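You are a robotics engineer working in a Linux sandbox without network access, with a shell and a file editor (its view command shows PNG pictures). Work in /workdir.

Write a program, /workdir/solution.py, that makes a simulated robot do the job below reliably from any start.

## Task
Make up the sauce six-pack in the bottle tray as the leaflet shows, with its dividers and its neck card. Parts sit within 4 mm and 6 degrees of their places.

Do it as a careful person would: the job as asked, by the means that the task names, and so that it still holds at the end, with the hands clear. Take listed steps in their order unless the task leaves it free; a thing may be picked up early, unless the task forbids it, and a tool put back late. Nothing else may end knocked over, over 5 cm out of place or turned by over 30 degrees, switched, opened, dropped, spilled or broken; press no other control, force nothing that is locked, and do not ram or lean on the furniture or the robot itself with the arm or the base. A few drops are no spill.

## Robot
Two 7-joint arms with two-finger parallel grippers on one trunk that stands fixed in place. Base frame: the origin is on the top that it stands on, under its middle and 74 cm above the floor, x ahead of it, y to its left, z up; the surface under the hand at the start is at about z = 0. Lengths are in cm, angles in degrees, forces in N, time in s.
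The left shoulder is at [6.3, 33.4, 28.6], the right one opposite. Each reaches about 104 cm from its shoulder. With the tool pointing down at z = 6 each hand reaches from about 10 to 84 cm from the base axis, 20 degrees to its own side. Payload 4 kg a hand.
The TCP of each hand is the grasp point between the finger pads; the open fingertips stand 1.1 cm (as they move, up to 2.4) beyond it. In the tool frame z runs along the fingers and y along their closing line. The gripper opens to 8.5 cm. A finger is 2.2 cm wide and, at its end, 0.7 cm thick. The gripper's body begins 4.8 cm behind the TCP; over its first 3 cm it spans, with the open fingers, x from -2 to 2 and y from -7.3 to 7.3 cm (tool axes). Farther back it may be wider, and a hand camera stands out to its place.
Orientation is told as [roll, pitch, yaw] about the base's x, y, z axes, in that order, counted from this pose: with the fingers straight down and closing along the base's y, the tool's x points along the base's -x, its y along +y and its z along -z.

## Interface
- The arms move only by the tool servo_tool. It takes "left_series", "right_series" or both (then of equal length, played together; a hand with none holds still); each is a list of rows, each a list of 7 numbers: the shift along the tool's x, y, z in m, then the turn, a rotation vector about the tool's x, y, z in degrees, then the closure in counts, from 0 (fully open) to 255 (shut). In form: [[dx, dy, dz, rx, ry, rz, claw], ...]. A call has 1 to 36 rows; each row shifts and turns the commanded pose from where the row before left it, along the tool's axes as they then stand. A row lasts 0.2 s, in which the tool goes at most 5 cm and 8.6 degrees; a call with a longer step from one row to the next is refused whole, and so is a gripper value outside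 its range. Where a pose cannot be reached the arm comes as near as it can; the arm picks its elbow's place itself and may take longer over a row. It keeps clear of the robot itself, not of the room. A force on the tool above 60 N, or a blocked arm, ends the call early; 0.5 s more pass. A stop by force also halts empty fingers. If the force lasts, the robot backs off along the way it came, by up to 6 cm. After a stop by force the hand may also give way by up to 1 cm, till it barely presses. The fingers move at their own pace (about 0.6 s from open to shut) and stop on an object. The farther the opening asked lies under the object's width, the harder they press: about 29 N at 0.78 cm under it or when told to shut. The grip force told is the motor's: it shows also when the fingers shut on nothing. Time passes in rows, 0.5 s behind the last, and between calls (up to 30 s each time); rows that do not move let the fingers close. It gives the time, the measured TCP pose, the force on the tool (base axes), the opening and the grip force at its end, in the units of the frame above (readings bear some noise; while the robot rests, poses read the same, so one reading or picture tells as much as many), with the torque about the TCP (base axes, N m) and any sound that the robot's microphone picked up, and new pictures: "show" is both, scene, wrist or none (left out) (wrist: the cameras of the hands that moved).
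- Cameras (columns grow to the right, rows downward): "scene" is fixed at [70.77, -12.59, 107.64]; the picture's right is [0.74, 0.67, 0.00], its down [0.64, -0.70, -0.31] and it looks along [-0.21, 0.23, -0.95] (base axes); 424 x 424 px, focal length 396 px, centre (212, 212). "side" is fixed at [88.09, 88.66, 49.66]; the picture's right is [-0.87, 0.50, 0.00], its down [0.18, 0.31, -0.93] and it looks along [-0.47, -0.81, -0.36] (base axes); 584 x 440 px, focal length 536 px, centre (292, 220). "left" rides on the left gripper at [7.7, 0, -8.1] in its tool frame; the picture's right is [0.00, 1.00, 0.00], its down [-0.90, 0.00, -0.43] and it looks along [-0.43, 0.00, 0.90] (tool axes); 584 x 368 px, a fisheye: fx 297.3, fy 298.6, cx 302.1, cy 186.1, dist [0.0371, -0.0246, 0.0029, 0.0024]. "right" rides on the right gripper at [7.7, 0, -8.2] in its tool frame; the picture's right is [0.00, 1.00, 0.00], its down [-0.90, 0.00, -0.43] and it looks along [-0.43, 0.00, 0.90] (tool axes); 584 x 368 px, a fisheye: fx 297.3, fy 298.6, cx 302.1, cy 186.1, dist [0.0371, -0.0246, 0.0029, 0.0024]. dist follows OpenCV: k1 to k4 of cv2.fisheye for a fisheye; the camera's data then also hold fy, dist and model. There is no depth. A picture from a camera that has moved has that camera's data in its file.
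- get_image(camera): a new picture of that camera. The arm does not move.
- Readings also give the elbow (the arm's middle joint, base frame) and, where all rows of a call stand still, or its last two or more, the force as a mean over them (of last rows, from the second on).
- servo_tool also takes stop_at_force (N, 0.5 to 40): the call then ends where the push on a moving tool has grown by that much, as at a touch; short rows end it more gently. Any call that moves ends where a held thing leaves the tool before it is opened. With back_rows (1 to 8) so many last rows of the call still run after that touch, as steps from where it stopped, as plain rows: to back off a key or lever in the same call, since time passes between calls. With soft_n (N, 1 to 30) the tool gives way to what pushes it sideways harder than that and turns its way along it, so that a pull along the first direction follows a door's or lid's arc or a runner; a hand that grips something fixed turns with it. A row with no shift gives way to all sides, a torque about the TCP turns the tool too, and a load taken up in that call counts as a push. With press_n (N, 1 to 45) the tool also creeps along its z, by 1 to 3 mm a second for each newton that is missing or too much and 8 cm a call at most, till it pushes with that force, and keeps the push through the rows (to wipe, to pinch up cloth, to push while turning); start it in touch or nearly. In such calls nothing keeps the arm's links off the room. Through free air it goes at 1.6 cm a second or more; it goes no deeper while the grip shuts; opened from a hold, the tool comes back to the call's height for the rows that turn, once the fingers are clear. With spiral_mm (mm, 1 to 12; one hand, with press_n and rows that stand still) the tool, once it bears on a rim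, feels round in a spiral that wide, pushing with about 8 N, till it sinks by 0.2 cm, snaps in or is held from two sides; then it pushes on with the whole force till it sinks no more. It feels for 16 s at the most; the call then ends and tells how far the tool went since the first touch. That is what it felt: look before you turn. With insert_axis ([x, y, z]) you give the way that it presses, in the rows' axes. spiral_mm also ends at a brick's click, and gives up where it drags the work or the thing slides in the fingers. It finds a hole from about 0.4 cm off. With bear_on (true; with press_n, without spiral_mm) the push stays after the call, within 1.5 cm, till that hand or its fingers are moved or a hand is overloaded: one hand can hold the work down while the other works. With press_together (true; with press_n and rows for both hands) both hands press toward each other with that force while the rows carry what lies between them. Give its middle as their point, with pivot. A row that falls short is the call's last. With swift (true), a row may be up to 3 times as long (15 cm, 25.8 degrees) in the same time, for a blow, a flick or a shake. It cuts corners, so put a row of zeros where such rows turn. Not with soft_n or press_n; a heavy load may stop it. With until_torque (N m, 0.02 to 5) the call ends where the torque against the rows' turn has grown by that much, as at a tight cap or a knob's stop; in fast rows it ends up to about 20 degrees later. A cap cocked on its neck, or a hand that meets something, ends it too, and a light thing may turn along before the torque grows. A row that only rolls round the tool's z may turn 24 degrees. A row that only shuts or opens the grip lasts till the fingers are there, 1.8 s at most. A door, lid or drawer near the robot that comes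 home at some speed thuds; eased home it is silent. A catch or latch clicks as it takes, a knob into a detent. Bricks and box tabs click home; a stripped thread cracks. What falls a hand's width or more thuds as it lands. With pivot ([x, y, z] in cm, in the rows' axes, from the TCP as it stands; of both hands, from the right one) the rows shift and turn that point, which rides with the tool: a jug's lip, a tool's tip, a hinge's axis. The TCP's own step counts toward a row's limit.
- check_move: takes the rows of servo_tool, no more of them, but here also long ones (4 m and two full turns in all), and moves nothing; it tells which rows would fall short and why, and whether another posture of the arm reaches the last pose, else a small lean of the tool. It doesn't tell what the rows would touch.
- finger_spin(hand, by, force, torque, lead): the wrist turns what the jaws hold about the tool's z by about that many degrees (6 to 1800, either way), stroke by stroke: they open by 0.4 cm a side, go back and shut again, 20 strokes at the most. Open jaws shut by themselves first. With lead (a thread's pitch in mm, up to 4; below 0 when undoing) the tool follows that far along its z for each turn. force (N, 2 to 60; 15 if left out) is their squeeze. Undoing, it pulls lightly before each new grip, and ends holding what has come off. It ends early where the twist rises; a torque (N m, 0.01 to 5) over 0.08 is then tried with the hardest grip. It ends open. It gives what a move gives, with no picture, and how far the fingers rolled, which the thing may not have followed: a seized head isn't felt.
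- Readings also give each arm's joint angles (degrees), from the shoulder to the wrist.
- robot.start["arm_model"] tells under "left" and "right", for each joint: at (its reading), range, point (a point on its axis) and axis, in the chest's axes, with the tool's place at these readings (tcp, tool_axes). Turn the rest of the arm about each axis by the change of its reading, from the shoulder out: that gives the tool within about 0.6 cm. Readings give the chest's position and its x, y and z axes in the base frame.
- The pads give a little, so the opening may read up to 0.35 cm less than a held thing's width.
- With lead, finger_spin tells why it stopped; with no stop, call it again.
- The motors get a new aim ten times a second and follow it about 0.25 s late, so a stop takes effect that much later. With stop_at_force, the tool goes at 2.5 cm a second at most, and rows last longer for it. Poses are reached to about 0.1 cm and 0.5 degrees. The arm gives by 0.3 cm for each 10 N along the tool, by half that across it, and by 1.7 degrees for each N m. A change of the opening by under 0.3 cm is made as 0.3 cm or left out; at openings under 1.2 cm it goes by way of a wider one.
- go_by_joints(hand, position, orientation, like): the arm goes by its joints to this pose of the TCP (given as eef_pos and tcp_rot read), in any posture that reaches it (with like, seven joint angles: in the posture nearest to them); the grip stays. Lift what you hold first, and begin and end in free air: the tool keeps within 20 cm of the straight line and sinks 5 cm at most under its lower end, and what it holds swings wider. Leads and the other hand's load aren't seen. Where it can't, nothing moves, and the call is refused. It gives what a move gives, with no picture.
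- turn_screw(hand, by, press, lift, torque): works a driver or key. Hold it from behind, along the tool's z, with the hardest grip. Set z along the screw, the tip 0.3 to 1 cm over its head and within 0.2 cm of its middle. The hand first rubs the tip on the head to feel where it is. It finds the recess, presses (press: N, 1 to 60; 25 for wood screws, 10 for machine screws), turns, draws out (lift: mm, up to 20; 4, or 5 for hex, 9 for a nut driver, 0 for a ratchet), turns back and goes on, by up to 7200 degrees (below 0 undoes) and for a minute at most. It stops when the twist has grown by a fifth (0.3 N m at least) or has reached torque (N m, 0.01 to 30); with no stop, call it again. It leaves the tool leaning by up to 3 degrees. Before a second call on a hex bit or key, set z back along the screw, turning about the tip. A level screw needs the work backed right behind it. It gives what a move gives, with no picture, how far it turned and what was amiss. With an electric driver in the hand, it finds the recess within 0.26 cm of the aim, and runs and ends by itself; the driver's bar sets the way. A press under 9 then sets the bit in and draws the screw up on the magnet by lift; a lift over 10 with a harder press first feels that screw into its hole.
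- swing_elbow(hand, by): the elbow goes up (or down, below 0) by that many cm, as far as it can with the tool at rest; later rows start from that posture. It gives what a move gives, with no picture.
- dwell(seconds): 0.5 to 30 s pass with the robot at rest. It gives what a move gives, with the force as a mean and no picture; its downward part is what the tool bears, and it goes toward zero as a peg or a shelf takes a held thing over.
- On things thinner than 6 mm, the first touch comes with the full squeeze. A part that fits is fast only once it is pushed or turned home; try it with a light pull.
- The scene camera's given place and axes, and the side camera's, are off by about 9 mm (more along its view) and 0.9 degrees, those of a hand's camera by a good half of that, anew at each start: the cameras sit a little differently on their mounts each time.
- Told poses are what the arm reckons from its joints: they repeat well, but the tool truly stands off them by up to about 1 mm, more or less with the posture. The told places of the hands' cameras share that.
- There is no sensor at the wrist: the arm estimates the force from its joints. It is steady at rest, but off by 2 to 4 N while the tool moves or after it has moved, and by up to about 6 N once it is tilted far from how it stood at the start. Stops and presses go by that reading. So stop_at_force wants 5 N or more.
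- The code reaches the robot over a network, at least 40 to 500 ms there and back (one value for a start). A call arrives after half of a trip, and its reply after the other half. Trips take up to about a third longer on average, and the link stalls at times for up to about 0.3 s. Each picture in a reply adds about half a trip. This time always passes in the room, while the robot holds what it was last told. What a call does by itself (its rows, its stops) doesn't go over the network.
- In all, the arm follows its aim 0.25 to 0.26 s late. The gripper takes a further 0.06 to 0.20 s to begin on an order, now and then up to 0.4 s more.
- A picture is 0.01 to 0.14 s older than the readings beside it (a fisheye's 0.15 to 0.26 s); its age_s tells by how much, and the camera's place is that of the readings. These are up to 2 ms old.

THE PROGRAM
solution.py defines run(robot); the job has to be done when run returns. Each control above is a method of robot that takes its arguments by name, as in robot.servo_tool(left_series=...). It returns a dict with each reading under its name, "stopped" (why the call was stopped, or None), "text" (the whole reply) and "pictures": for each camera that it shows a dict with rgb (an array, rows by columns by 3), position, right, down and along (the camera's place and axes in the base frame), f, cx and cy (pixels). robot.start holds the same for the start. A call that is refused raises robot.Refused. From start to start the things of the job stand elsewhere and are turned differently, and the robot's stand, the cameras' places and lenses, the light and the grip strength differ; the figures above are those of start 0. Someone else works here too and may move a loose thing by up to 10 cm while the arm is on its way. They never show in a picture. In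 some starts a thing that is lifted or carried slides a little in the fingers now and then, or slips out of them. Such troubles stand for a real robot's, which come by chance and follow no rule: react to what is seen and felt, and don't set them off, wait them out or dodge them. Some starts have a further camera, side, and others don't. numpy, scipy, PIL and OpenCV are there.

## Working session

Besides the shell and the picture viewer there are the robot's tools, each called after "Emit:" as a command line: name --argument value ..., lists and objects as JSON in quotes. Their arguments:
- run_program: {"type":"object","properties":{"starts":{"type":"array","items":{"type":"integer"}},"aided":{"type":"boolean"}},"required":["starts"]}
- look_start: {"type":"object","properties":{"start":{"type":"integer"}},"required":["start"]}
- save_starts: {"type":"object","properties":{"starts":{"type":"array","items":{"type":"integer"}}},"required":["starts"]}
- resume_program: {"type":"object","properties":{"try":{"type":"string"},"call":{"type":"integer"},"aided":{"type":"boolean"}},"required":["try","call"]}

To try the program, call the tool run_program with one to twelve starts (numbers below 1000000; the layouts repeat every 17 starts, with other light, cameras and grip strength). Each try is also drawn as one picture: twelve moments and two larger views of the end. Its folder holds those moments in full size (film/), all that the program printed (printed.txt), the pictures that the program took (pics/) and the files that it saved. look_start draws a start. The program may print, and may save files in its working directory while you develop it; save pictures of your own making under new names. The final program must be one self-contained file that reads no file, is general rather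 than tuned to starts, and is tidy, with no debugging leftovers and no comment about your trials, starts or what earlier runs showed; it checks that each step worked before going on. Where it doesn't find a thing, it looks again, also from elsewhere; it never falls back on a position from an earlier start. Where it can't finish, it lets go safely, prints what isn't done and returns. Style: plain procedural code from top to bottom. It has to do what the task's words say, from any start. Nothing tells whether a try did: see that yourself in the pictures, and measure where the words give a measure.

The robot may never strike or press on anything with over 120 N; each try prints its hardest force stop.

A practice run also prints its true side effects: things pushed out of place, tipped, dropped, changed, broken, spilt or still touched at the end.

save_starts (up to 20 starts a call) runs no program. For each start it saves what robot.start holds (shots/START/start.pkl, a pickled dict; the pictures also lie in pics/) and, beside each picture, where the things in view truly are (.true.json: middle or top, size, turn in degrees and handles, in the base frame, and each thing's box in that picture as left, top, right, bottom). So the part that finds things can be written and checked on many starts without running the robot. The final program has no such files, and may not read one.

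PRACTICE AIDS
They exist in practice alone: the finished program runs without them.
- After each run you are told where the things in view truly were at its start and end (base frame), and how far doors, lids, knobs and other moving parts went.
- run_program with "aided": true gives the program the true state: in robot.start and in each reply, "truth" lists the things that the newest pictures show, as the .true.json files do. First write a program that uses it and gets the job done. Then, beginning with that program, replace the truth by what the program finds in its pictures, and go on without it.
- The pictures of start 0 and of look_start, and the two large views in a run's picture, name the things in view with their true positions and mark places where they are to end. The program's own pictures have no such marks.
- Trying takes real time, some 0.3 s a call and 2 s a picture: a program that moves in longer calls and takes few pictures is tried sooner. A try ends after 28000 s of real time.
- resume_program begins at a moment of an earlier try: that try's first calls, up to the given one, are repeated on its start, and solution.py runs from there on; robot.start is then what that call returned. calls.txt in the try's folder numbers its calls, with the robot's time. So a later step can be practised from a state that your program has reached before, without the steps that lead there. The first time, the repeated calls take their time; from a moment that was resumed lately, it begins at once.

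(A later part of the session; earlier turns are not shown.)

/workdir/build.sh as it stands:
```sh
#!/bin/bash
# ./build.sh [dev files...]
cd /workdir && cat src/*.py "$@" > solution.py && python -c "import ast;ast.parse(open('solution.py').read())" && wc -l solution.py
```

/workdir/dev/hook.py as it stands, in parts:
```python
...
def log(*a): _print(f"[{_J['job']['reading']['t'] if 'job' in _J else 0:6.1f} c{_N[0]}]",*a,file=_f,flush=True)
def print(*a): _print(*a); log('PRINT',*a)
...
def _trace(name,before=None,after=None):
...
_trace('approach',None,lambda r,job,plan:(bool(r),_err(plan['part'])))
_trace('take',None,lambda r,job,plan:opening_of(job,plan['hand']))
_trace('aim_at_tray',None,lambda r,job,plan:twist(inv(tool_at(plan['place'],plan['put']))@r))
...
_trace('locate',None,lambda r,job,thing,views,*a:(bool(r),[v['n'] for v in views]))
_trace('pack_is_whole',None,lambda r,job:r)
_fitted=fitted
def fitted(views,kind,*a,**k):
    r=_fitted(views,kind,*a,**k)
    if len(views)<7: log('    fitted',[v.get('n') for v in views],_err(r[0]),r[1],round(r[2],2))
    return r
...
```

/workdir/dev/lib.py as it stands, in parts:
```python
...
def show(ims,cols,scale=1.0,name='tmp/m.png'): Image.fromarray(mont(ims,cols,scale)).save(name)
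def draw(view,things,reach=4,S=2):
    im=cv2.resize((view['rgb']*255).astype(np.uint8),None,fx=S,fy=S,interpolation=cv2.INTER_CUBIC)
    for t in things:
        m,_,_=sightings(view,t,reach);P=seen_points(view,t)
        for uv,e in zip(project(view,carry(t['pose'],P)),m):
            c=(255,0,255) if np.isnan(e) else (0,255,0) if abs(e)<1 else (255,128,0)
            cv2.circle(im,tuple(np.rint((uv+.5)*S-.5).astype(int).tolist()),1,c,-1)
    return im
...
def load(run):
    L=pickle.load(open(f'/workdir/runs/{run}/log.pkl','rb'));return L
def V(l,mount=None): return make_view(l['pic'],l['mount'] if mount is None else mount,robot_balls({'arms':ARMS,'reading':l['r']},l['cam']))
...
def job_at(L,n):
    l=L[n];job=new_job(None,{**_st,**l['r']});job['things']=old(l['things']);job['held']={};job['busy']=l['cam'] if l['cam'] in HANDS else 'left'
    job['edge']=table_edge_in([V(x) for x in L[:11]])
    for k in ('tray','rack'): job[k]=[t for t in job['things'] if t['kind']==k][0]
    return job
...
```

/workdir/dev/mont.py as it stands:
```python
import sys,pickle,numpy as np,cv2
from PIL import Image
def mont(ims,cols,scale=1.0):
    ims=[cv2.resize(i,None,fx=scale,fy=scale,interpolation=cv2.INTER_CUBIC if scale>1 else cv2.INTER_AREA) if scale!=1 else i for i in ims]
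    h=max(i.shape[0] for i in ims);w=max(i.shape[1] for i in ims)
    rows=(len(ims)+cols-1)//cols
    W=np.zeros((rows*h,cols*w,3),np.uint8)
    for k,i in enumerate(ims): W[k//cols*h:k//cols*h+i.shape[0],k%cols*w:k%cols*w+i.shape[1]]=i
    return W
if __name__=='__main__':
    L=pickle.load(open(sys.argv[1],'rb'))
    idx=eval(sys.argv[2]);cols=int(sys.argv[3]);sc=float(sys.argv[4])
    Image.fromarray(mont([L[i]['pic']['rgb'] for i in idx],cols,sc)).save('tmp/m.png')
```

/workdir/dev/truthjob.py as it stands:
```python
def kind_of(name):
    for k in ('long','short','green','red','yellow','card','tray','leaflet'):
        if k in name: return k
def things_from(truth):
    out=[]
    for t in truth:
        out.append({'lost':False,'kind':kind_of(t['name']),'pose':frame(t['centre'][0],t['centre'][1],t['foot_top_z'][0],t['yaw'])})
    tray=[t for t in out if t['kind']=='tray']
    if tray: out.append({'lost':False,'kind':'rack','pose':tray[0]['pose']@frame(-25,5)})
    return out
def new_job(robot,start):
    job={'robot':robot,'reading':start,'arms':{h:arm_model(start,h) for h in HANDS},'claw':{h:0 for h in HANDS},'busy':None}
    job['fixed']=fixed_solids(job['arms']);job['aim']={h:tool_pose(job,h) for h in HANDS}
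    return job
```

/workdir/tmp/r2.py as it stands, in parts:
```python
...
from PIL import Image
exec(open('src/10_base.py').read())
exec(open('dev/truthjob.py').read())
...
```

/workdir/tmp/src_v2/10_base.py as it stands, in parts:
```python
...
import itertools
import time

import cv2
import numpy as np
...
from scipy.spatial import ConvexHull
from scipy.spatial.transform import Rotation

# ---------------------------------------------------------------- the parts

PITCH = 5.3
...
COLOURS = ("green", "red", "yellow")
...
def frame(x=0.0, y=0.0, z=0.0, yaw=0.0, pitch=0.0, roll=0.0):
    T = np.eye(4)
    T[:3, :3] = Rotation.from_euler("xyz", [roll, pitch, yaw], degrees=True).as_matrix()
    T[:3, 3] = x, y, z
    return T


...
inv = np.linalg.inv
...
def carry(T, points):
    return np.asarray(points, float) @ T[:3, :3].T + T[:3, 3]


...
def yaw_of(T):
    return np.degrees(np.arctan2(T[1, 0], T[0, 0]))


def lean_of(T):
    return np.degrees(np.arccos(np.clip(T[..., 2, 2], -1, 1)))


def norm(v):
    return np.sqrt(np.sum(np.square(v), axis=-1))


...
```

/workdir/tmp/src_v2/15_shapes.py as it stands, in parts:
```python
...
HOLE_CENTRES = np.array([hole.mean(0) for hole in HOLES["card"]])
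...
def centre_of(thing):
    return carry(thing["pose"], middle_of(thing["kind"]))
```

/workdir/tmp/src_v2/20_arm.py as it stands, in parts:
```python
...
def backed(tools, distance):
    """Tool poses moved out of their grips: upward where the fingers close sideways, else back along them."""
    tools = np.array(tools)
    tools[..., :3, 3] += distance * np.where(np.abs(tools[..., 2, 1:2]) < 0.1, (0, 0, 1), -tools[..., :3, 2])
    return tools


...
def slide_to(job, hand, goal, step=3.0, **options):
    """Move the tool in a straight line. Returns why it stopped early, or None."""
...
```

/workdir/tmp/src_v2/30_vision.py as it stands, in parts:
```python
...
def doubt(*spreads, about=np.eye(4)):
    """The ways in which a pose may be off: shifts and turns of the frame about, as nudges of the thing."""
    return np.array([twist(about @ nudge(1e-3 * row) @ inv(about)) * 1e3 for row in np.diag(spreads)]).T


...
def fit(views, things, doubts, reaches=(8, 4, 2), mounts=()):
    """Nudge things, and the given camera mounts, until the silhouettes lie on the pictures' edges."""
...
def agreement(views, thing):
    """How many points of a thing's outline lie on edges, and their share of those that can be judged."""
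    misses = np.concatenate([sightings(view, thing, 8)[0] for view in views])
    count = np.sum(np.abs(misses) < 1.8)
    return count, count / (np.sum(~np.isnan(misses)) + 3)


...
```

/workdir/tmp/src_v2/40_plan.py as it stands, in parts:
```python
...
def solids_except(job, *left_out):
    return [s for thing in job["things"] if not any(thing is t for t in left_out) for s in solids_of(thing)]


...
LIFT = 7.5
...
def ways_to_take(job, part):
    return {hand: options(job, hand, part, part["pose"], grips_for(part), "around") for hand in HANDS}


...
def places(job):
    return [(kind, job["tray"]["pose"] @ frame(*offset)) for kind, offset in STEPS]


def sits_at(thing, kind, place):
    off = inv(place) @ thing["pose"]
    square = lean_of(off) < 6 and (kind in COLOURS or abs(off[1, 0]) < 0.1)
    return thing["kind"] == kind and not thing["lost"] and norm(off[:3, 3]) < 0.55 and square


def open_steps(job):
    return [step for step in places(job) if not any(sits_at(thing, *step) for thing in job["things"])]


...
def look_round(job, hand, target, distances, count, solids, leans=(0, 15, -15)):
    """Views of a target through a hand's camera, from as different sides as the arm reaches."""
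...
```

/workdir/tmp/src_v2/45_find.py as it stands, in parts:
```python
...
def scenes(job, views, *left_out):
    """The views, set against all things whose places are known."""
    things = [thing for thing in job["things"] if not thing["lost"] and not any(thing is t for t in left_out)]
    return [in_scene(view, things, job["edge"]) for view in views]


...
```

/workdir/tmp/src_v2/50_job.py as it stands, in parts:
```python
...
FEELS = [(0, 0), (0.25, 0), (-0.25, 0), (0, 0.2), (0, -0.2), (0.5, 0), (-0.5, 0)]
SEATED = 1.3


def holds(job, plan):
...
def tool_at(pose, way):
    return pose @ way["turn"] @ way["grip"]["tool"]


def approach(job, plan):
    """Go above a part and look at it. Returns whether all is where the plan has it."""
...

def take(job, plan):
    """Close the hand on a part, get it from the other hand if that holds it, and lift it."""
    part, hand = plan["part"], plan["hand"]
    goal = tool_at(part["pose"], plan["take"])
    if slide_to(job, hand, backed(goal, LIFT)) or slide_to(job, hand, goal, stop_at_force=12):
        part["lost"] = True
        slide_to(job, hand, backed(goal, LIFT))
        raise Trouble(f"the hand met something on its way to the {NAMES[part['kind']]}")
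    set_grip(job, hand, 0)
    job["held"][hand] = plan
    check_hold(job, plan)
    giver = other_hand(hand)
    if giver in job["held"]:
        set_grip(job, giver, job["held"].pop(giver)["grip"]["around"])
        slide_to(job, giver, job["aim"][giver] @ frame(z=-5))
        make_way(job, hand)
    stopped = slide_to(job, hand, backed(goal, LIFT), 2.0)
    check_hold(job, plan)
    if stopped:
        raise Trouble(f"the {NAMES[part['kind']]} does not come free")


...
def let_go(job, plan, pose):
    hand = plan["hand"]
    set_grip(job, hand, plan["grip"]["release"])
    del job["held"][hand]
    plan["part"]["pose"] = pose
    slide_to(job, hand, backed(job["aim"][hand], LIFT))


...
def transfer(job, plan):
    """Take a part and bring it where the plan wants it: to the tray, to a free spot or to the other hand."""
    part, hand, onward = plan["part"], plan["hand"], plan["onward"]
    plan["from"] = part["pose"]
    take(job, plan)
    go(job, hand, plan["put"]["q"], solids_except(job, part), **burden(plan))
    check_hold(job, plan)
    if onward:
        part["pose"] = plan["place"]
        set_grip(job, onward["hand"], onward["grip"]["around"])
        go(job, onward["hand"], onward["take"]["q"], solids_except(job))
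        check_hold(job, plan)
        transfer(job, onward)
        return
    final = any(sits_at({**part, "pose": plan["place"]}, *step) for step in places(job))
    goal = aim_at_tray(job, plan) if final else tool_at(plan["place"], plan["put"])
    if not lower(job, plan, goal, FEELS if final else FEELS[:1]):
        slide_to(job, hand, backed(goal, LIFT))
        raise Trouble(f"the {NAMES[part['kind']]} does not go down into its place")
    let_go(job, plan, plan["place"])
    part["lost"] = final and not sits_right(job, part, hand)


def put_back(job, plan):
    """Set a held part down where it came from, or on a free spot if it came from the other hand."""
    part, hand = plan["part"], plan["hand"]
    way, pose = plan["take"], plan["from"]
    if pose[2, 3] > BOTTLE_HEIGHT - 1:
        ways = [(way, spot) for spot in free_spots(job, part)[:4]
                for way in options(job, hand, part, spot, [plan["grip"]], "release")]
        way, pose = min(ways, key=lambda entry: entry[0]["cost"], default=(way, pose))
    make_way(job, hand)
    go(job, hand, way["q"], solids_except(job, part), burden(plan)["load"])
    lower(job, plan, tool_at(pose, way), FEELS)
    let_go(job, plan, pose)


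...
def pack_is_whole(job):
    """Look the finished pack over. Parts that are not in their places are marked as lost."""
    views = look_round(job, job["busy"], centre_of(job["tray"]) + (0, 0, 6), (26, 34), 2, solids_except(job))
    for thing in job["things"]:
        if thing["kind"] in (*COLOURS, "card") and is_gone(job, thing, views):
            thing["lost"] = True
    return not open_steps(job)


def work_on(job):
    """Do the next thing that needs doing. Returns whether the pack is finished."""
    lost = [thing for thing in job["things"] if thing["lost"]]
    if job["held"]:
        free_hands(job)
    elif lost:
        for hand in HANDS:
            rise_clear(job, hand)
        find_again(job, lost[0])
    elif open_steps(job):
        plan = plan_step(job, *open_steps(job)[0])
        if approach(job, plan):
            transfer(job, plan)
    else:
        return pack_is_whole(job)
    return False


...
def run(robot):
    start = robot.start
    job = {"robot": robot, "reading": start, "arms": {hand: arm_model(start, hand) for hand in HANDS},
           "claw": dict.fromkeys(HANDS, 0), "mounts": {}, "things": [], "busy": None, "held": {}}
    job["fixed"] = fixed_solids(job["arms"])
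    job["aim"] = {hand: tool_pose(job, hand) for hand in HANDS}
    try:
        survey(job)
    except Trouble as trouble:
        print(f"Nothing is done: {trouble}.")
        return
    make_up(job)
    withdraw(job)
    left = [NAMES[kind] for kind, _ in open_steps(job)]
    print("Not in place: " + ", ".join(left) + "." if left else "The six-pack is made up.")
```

View /workdir/runs/012_start2/film.png

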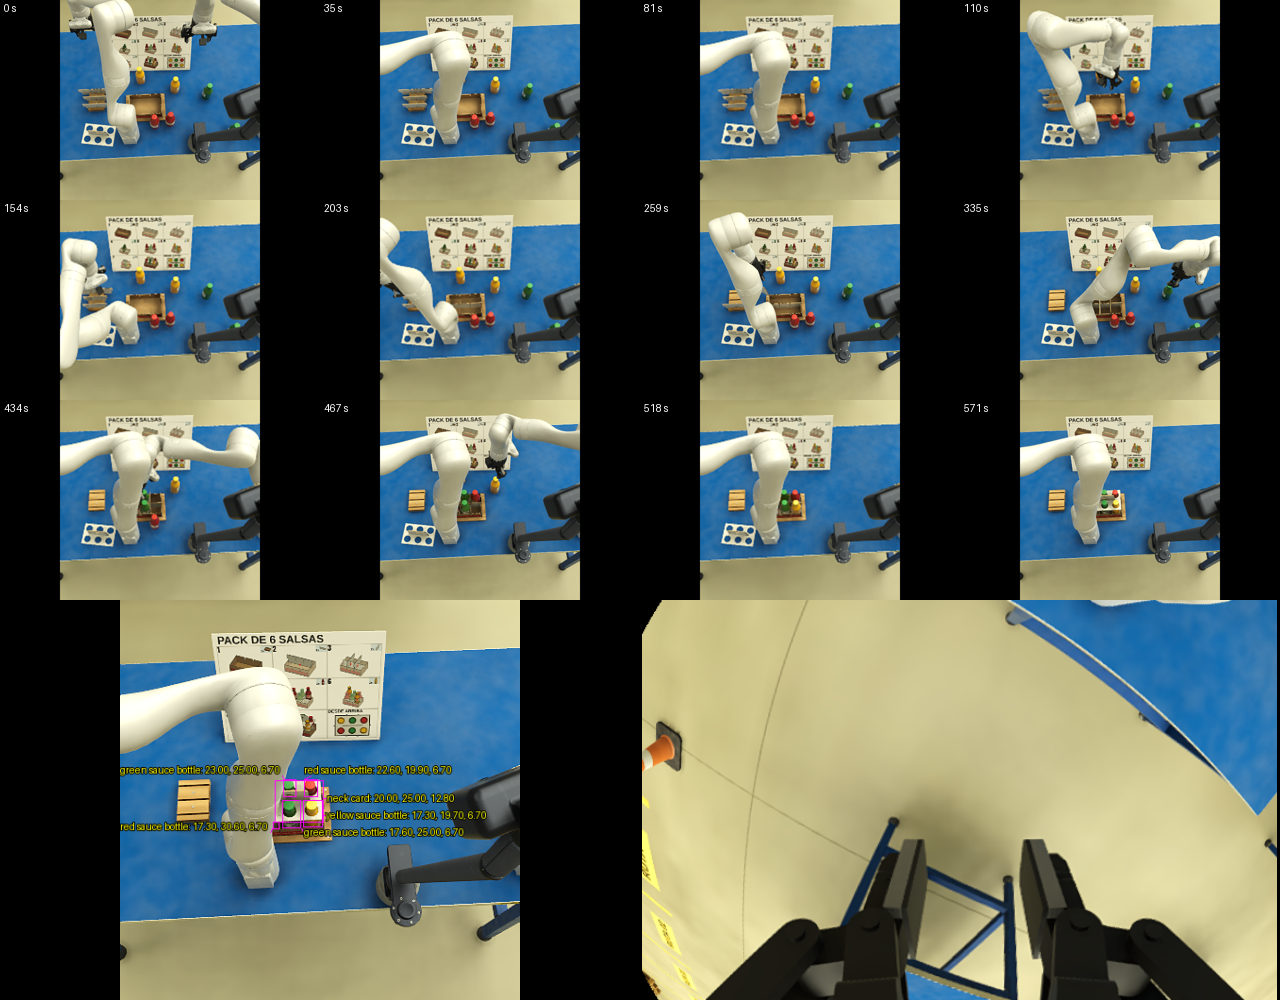

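```bash
cd /workdir && cat > tmp/h.py <<'E'
exec(open('dev/lib.py').read())
from scipy.optimize import minimize
for d in sorted(glob.glob('runs/00[689]_*')+glob.glob('runs/012_*')):
    try: L=load(d.split('/')[-1])
    except: continue
    for l in L[::-1][:3]:
        tr=l['truth'];card=[t for t in tr if 'card' in t['name']];tray=[t for t in tr if 'tray' in t['name']];bs=[t for t in tr if 'sauce' in t['name']]
        if not(card and tray and len(bs)==6 and 12<card[0]['centre'][2]<13.5): continue
        T=frame(*tray[0]['centre'][:2],0,tray[0]['yaw']);P=carry(inv(T),[b['centre'] for b in bs])[:,:2];H=HOLE_CENTRES[:,:2][[np.argmin(norm(HOLE_CENTRES[:,:2]-p)) for p in P]]
        D=P-H;f=lambda v:norm(D-v[:2]-v[2]*H[:,::-1]*(-1,1)/5).max()
        r=minimize(f,[0,0,0.],method='Nelder-Mead',options=dict(initial_simplex=np.r_[np.zeros((1,3)),np.eye(3)*.1])).fun
        print(d,card[0]['centre'][2],card[0]['foot_top_z'],card[0]['tilt'],'r',round(r,2),'max',norm(D).max().round(2),[b['tilt'] for b in bs]);break
E
python tmp/h.py
```

```text
runs/006_start0 12.5 [9.3, 15.8] 0 r 0.08 max 0.15 [0, 0, 0, 0, 0, 0]
runs/008_start1 12.6 [9.1, 16.0] 2 r 0.16 max 0.25 [0, 0, 0, 0, 0, 0]
runs/008_start9 12.6 [9.3, 15.8] 0 r 0.13 max 0.19 [0, 0, 0, 0, 0, 0]
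runs/009_start17 12.6 [9.2, 16.0] 1 r 0.14 max 0.32 [0, 0, 0, 0, 0, 0]
runs/009_start18 12.5 [9.2, 15.8] 1 r 0.08 max 0.18 [0, 0, 0, 0, 0, 0]
runs/009_start21 12.6 [9.3, 15.8] 1 r 0.15 max 0.22 [0, 0, 0, 0, 0, 0]
runs/009_start3 12.5 [9.2, 15.8] 1 r 0.1 max 0.18 [0, 0, 0, 0, 0, 0]
runs/009_start4 12.6 [9.3, 15.9] 1 r 0.13 max 0.19 [0, 0, 0, 0, 0, 0]
runs/012_start11 12.5 [9.3, 15.8] 1 r 0.11 max 0.19 [0, 0, 0, 0, 0, 0]
runs/012_start12 12.6 [9.3, 16.0] 1 r 0.16 max 0.3 [0, 0, 0, 0, 0, 0]
runs/012_start15 12.5 [9.3, 15.8] 0 r 0.1 max 0.27 [0, 0, 0, 0, 0, 0]
runs/012_start16 12.6 [9.4, 15.8] 0 r 0.13 max 0.15 [0, 0, 0, 0, 0, 0]
runs/012_start19 12.6 [9.2, 16.0] 1 r 0.16 max 0.21 [0, 0, 0, 0, 0, 0]
runs/012_start2 12.8 [9.3, 16.2] 2 r 0.25 max 0.27 [0, 0, 0, 0, 0, 0]
runs/012_start20 12.5 [9.3, 15.8] 1 r 0.11 max 0.27 [0, 0, 0, 0, 0, 0]
runs/012_start21 12.5 [9.2, 15.8] 1 r 0.07 max 0.18 [0, 0, 0, 0, 0, 0]
runs/012_start3 12.6 [9.3, 15.9] 1 r 0.17 max 0.18 [0, 0, 0, 0, 0, 0]
runs/012_start5 12.5 [9.2, 15.8] 1 r 0.15 max 0.25 [0, 0, 0, 0, 0, 0]
```

```bash
cd /workdir && cat > tmp/i.py <<'E'
exec(open('dev/lib.py').read())
E={'card':[],'last':[]}
for d in sorted(glob.glob('runs/012_*')):
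    L=load(d.split('/')[-1])
    for name,ns in (('card',[i for i,l in enumerate(L) if 'pack_is' in l['tag']]),('last',[i for i,l in enumerate(L) if 'sits_right' in l['tag']][-2:-1])):
        job=job_at(L,ns[0]);views=scenes(job,[V(L[n]) for n in ns]);bs=[t for t in job['things'] if t['kind'] in COLOURS]
        fit(views,bs,[doubt(.3,.3,0,0,0,0)]*6,(6,3,2,2))
        tr=[t for n in ns for t in things_from(L[n]['truth']) if t['kind'] in COLOURS]
        e=np.array([min([b['pose'][:2,3]-t['pose'][:2,3] for t in tr],key=norm) for b in bs]);m=e.mean(0);e-=m
        print(d[-7:],name,m,norm(e).round(2),[int(agreement(views,b)[0]) for b in bs]);E[name]+=list(e)
print({k:np.std(v) for k,v in E.items()})
E
python tmp/i.py; sed -n 1,12p dev/e6.py
```

```text
start11 card [0.06 0.08] [0.02 0.04 0.04 0.1  0.11 0.09] [37, 32, 38, 28, 19, 27]
start11 last [0.08 0.04] [0.12 0.04 0.04 0.08 0.09 0.12] [14, 39, 39, 25, 29, 30]
start12 card [ 0.08 -0.08] [0.06 0.03 0.08 0.01 0.06 0.07] [25, 38, 16, 24, 24, 27]
start12 last [ 0.02 -0.04] [0.09 0.05 0.07 0.07 0.05 0.13] [14, 17, 31, 14, 40, 34]
start15 card [0.04 0.06] [0.05 0.04 0.05 0.05 0.1  0.02] [39, 30, 19, 14, 29, 27]
start15 last [0.03 0.06] [0.05 0.11 0.03 0.03 0.11 0.15] [28, 7, 22, 10, 34, 30]
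start16 card [0.14 0.03] [0.02 0.02 0.04 0.02 0.03 0.05] [41, 33, 28, 31, 31, 30]
start16 last [0.13 0.06] [0.04 0.05 0.09 0.08 0.05 0.13] [20, 24, 31, 14, 19, 12]
start19 card [-0.05  0.05] [0.03 0.04 0.06 0.03 0.04 0.08] [33, 40, 20, 16, 30, 32]
start19 last [-0.03  0.03] [0.04 0.07 0.25 0.07 0.14 0.23] [13, 13, 2, 31, 15, 21]
_start2 card [0.15 0.05] [0.02 0.07 0.05 0.03 0.06 0.06] [33, 36, 29, 19, 28, 33]
_start2 last [ 0.09 -0.05] [0.04 0.23 0.1  0.05 0.18 0.13] [38, 17, 12, 20, 36, 31]
start20 card [-0.06  0.11] [0.03 0.01 0.04 0.07 0.13 0.12] [34, 41, 33, 21, 28, 35]
start20 last [-0.01  0.12] [0.05 0.11 0.02 0.04 0.14 0.18] [23, 15, 42, 22, 0, 30]
start21 card [-0.    0.12] [0.03 0.02 0.01 0.06 0.07 0.05] [41, 35, 35, 22, 39, 31]
start21 last [-0.03  0.06] [0.03 0.16 0.05 0.05 0.14 0.05] [29, 15, 31, 18, 31, 24]
_start3 card [ 0.07 -0.16] [0.07 0.04 0.05 0.04 0.04 0.09] [32, 37, 35, 27, 34, 24]
_start3 last [ 0.01 -0.13] [0.39 0.13 0.07 0.1  0.11 0.1 ] [7, 29, 14, 35, 30, 31]
_start5 card [-0.12 -0.03] [0.01 0.01 0.03 0.06 0.08 0.04] [38, 42, 41, 22, 48, 34]
_start5 last [0.04 0.03] [0.02 0.06 0.07 0.09 0.05 0.03] [24, 15, 20, 32, 24, 12]
{'card': np.float64(0.0400457129727131), 'last': np.float64(0.08102917510344905)}

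def run(robot):
    start = robot.start
    job = {"robot": robot, "reading": start, "arms": {hand: arm_model(start, hand) for hand in HANDS},
           "claw": dict.fromkeys(HANDS, 0), "mounts": {}, "things": [], "calibrated": [], "busy": None, "held": None}
    job["fixed"] = fixed_solids(job["arms"])
    job["aim"] = {hand: tool_pose(job, hand) for hand in HANDS}
    def tr(tag):
        t=robot.get_image(camera='scene')['truth']+robot.get_image(camera='right')['truth']
        t=[x for x in t if 'short' in x['name']]; t=min(t,key=lambda x:norm(np.array(x['centre'])-job['aim']['right'][:3,3]))
        print(tag,t['centre'],t['yaw'],t['tilt'],t['foot_top_z'],job['reading']['right_opening'],job['reading']['right_grip_force'],job['reading']['right_ft_force'],job['reading']['text'].split('\n')[0][:100])
        return t
```

```bash
cd /workdir && python - <<'E'
p='src/50_job.py';s=open(p).read()
s=s.replace('''def take(job, plan):
    """Close the hand on a part, get it from the other hand if that holds it, and lift it."""
    part, hand = plan["part"], plan["hand"]
''','''def take(job, plan, lift=LIFT):
    """Close the hand on a part, get it from the other hand if that holds it, and lift it."""
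    part, hand = plan["part"], plan["hand"]
    plan["from"] = part["pose"]
''')
s=s.replace('''    stopped = slide_to(job, hand, backed(goal, LIFT), 2.0)
''','''    stopped = slide_to(job, hand, backed(goal, lift), 2.0)
''')
s=s.replace('''    plan["from"] = part["pose"]
    take(job, plan)
''','''    take(job, plan)
''')
s=s.replace('''def put_back(job, plan):''','''def views_of_pack(job, count):
    return look_round(job, job["busy"], centre_of(job["tray"]) + (0, 0, 7), (24, 30, 36), count, solids_except(job))


def stray_bottle(job):
    """The bottle that stands farthest out of line with the others, its place and how far it is off."""
    seated = [(thing, place) for kind, place in places(job) for thing in job["things"]
              if kind in COLOURS and sits_at(thing, kind, place)]
    seen = [{**thing, "pose": place} for thing, place in seated]
    fit(scenes(job, views_of_pack(job, 3)), seen, [doubt(0.2, 0.2, 0, 0, 0, 0)] * len(seen), (6, 3, 2, 2))
    offsets = np.array([thing["pose"][:3, 3] - place[:3, 3] for thing, (_, place) in zip(seen, seated)])
    offsets -= offsets.mean(0)
    worst = np.argmax(norm(offsets))
    return *seated[worst], offsets[worst]


def even_out(job):
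    """Shift the most stray bottle, as the neck card only sinks fully on bottles in line. Returns whether they were."""
    bottle, place, offset = stray_bottle(job)
    ways = sum(ways_to_take(job, bottle).values(), []) if norm(offset) > IN_LINE else []
    if not ways:
        return True
    way = min(ways, key=lambda way: way["cost"] + (way["hand"] != job["busy"])
              + 25 * abs(tool_at(bottle["pose"], way)[:3, 1] @ offset))
    plan = {"part": bottle, "hand": way["hand"], "grip": way["grip"], "take": way, "place": place}
    if approach(job, plan):
        take(job, plan, 0.4)
        goal = frame(*-offset) @ tool_at(bottle["pose"], way)
        slide_to(job, plan["hand"], backed(goal, 0.4))
        slide_to(job, plan["hand"], goal)
        let_go(job, plan, place)
    return False


def put_back(job, plan):''')
s=s.replace('''    views = look_round(job, job["busy"], centre_of(job["tray"]) + (0, 0, 6), (26, 34), 2, solids_except(job))
''','''    views = views_of_pack(job, 2)
''')
s=s.replace('''    elif open_steps(job):
        plan =''','''    elif job["evenings"] and [kind for kind, _ in open_steps(job)] == ["card"]:
        job["evenings"] -= 1
        if even_out(job):
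            job["evenings"] = 0
    elif open_steps(job):
        plan =''')
s=s.replace('"busy": None, "held": {}}','"busy": None, "held": {},\n           "evenings": 5}')
s=s.replace('SEATED = 1.3\n','SEATED = 1.3\nIN_LINE = 0.15\n')
open(p,'w').write(s)
p='src/10_base.py';s=open(p).read()
s=s.replace('import time\n','import time\nimport warnings\n').replace('from scipy.spatial.transform import Rotation\n','from scipy.spatial.transform import Rotation\n\nwarnings.filterwarnings("ignore", "Gimbal lock")\n')
open(p,'w').write(s)
p='dev/hook.py';s=open(p).read()
s=s.replace("_trace('pack_is_whole'","""def _trueoff(job):
    bs=[np.array(t['centre'])*(1,1,0) for k in COLOURS for t in _TRUTH.get(k,[])]
    if len(bs)!=6: return ''
    d=np.array([min([b-p[:3,3]*(1,1,0) for b in bs],key=norm) for k,p in places(job) if k in COLOURS]);return (d-d.mean(0))[:,:2].round(2).tolist()
_trace('stray_bottle',None,lambda r,job:(r[0]['kind'],r[1][:2,3],r[2][:2],round(float(norm(r[2])),2),'true',_trueoff(job)))
_trace('pack_is_whole'""")
s=s.replace("_trace('take',None,lambda r,job,plan:","_trace('take',None,lambda r,job,plan,*a:")
open(p,'w').write(s)
E
cat > tmp/j.py <<'E'
exec(open('dev/lib.py').read())
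import re
L=load('012_start2');t=open('runs/012_start2/log.txt').read()
print(re.findall(r'fitted .* short.*\n.*c97\] approach.*',t))
ns=eval(re.findall(r'fitted (\[[\d, ]+\]) short.*\n.*c97\] approach',t)[0])
job=job_at(L,ns[0]);th=min([x for x in job['things'] if x['kind']=='short'],key=lambda x:abs(x['pose'][0,3]-25))
views=scenes(job,[V(L[n]) for n in ns],th);ims=[draw(v,[th]) for v in views]
f,_,_=fitted(views,'short',th['pose'],reaches=(14,7,3,2));print(f['pose'][:3,3],lean_of(f['pose']),yaw_of(f['pose']))
ims+=[draw(v,[f]) for v in views]
show([i[150:650,250:950] for i in ims],2,1.0)
E
python tmp/j.py
```

```text
["fitted [36, 39] short at [25.31 50.08  3.5 ] yaw 88.1 lean 0 err [ 0.31  0.08 -0.  ] dyaw -1.9 tilt 0 223 0.85\n[ 208.9 c97] approach -> (True, 'short at [25.32 50.08  3.5 ] yaw 88.1 lean 0 err [ 0.32  0.08 -0.  ] dyaw -1.9 tilt 0') (0.8s)"]
[25.3  50.08  0.6 ] 0.27171507441459847 88.1340211125516
```

View /workdir/tmp/m.png

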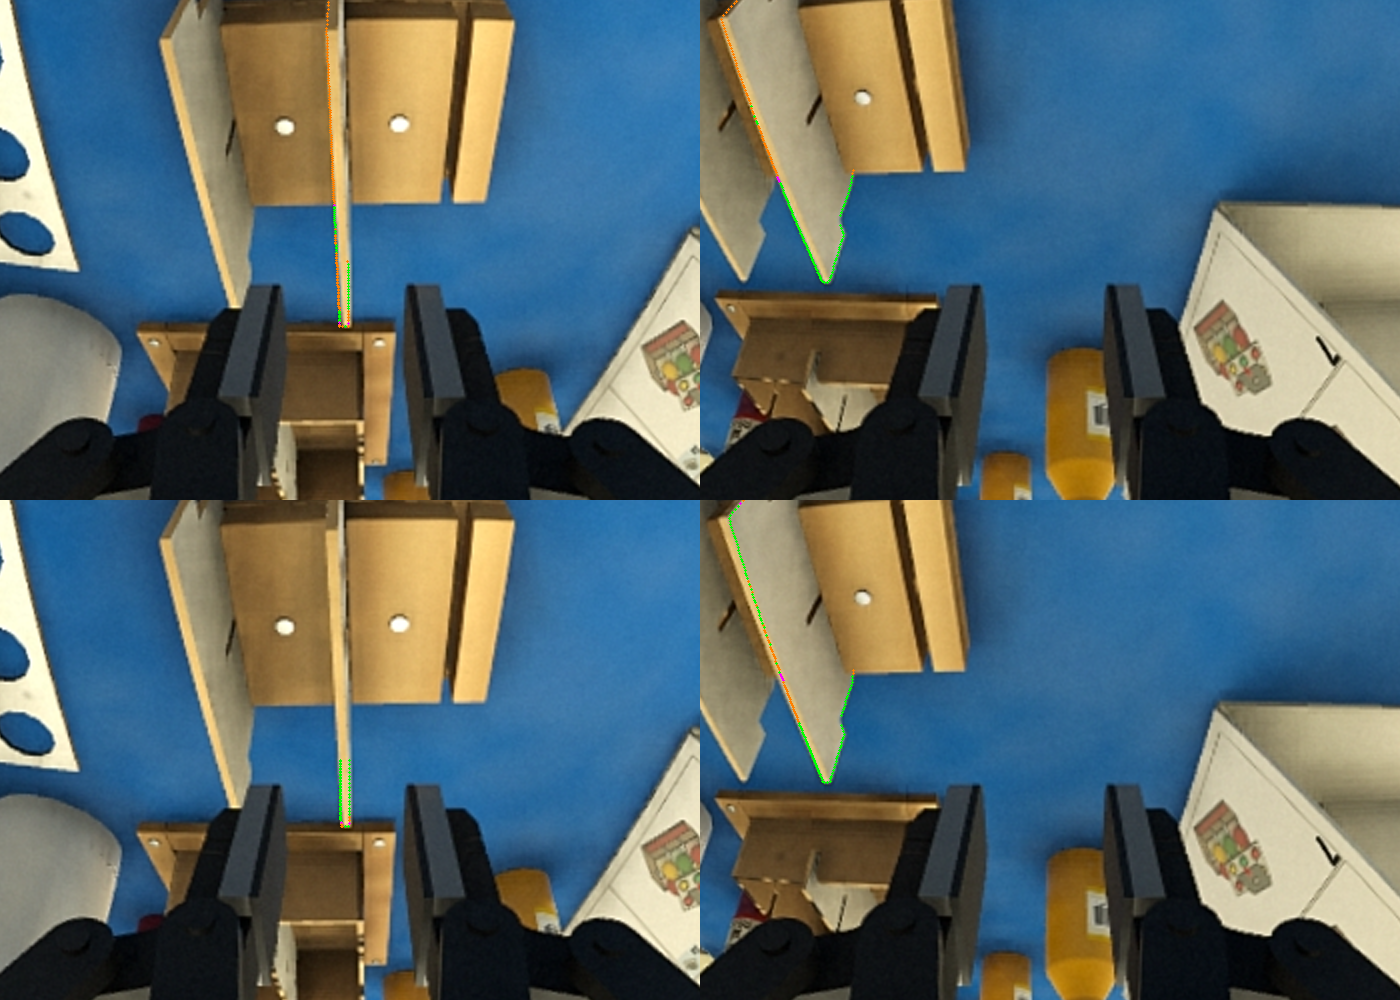

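```bash
cd /workdir && ./build.sh dev/hook.py
```

```text
1958 solution.py
```

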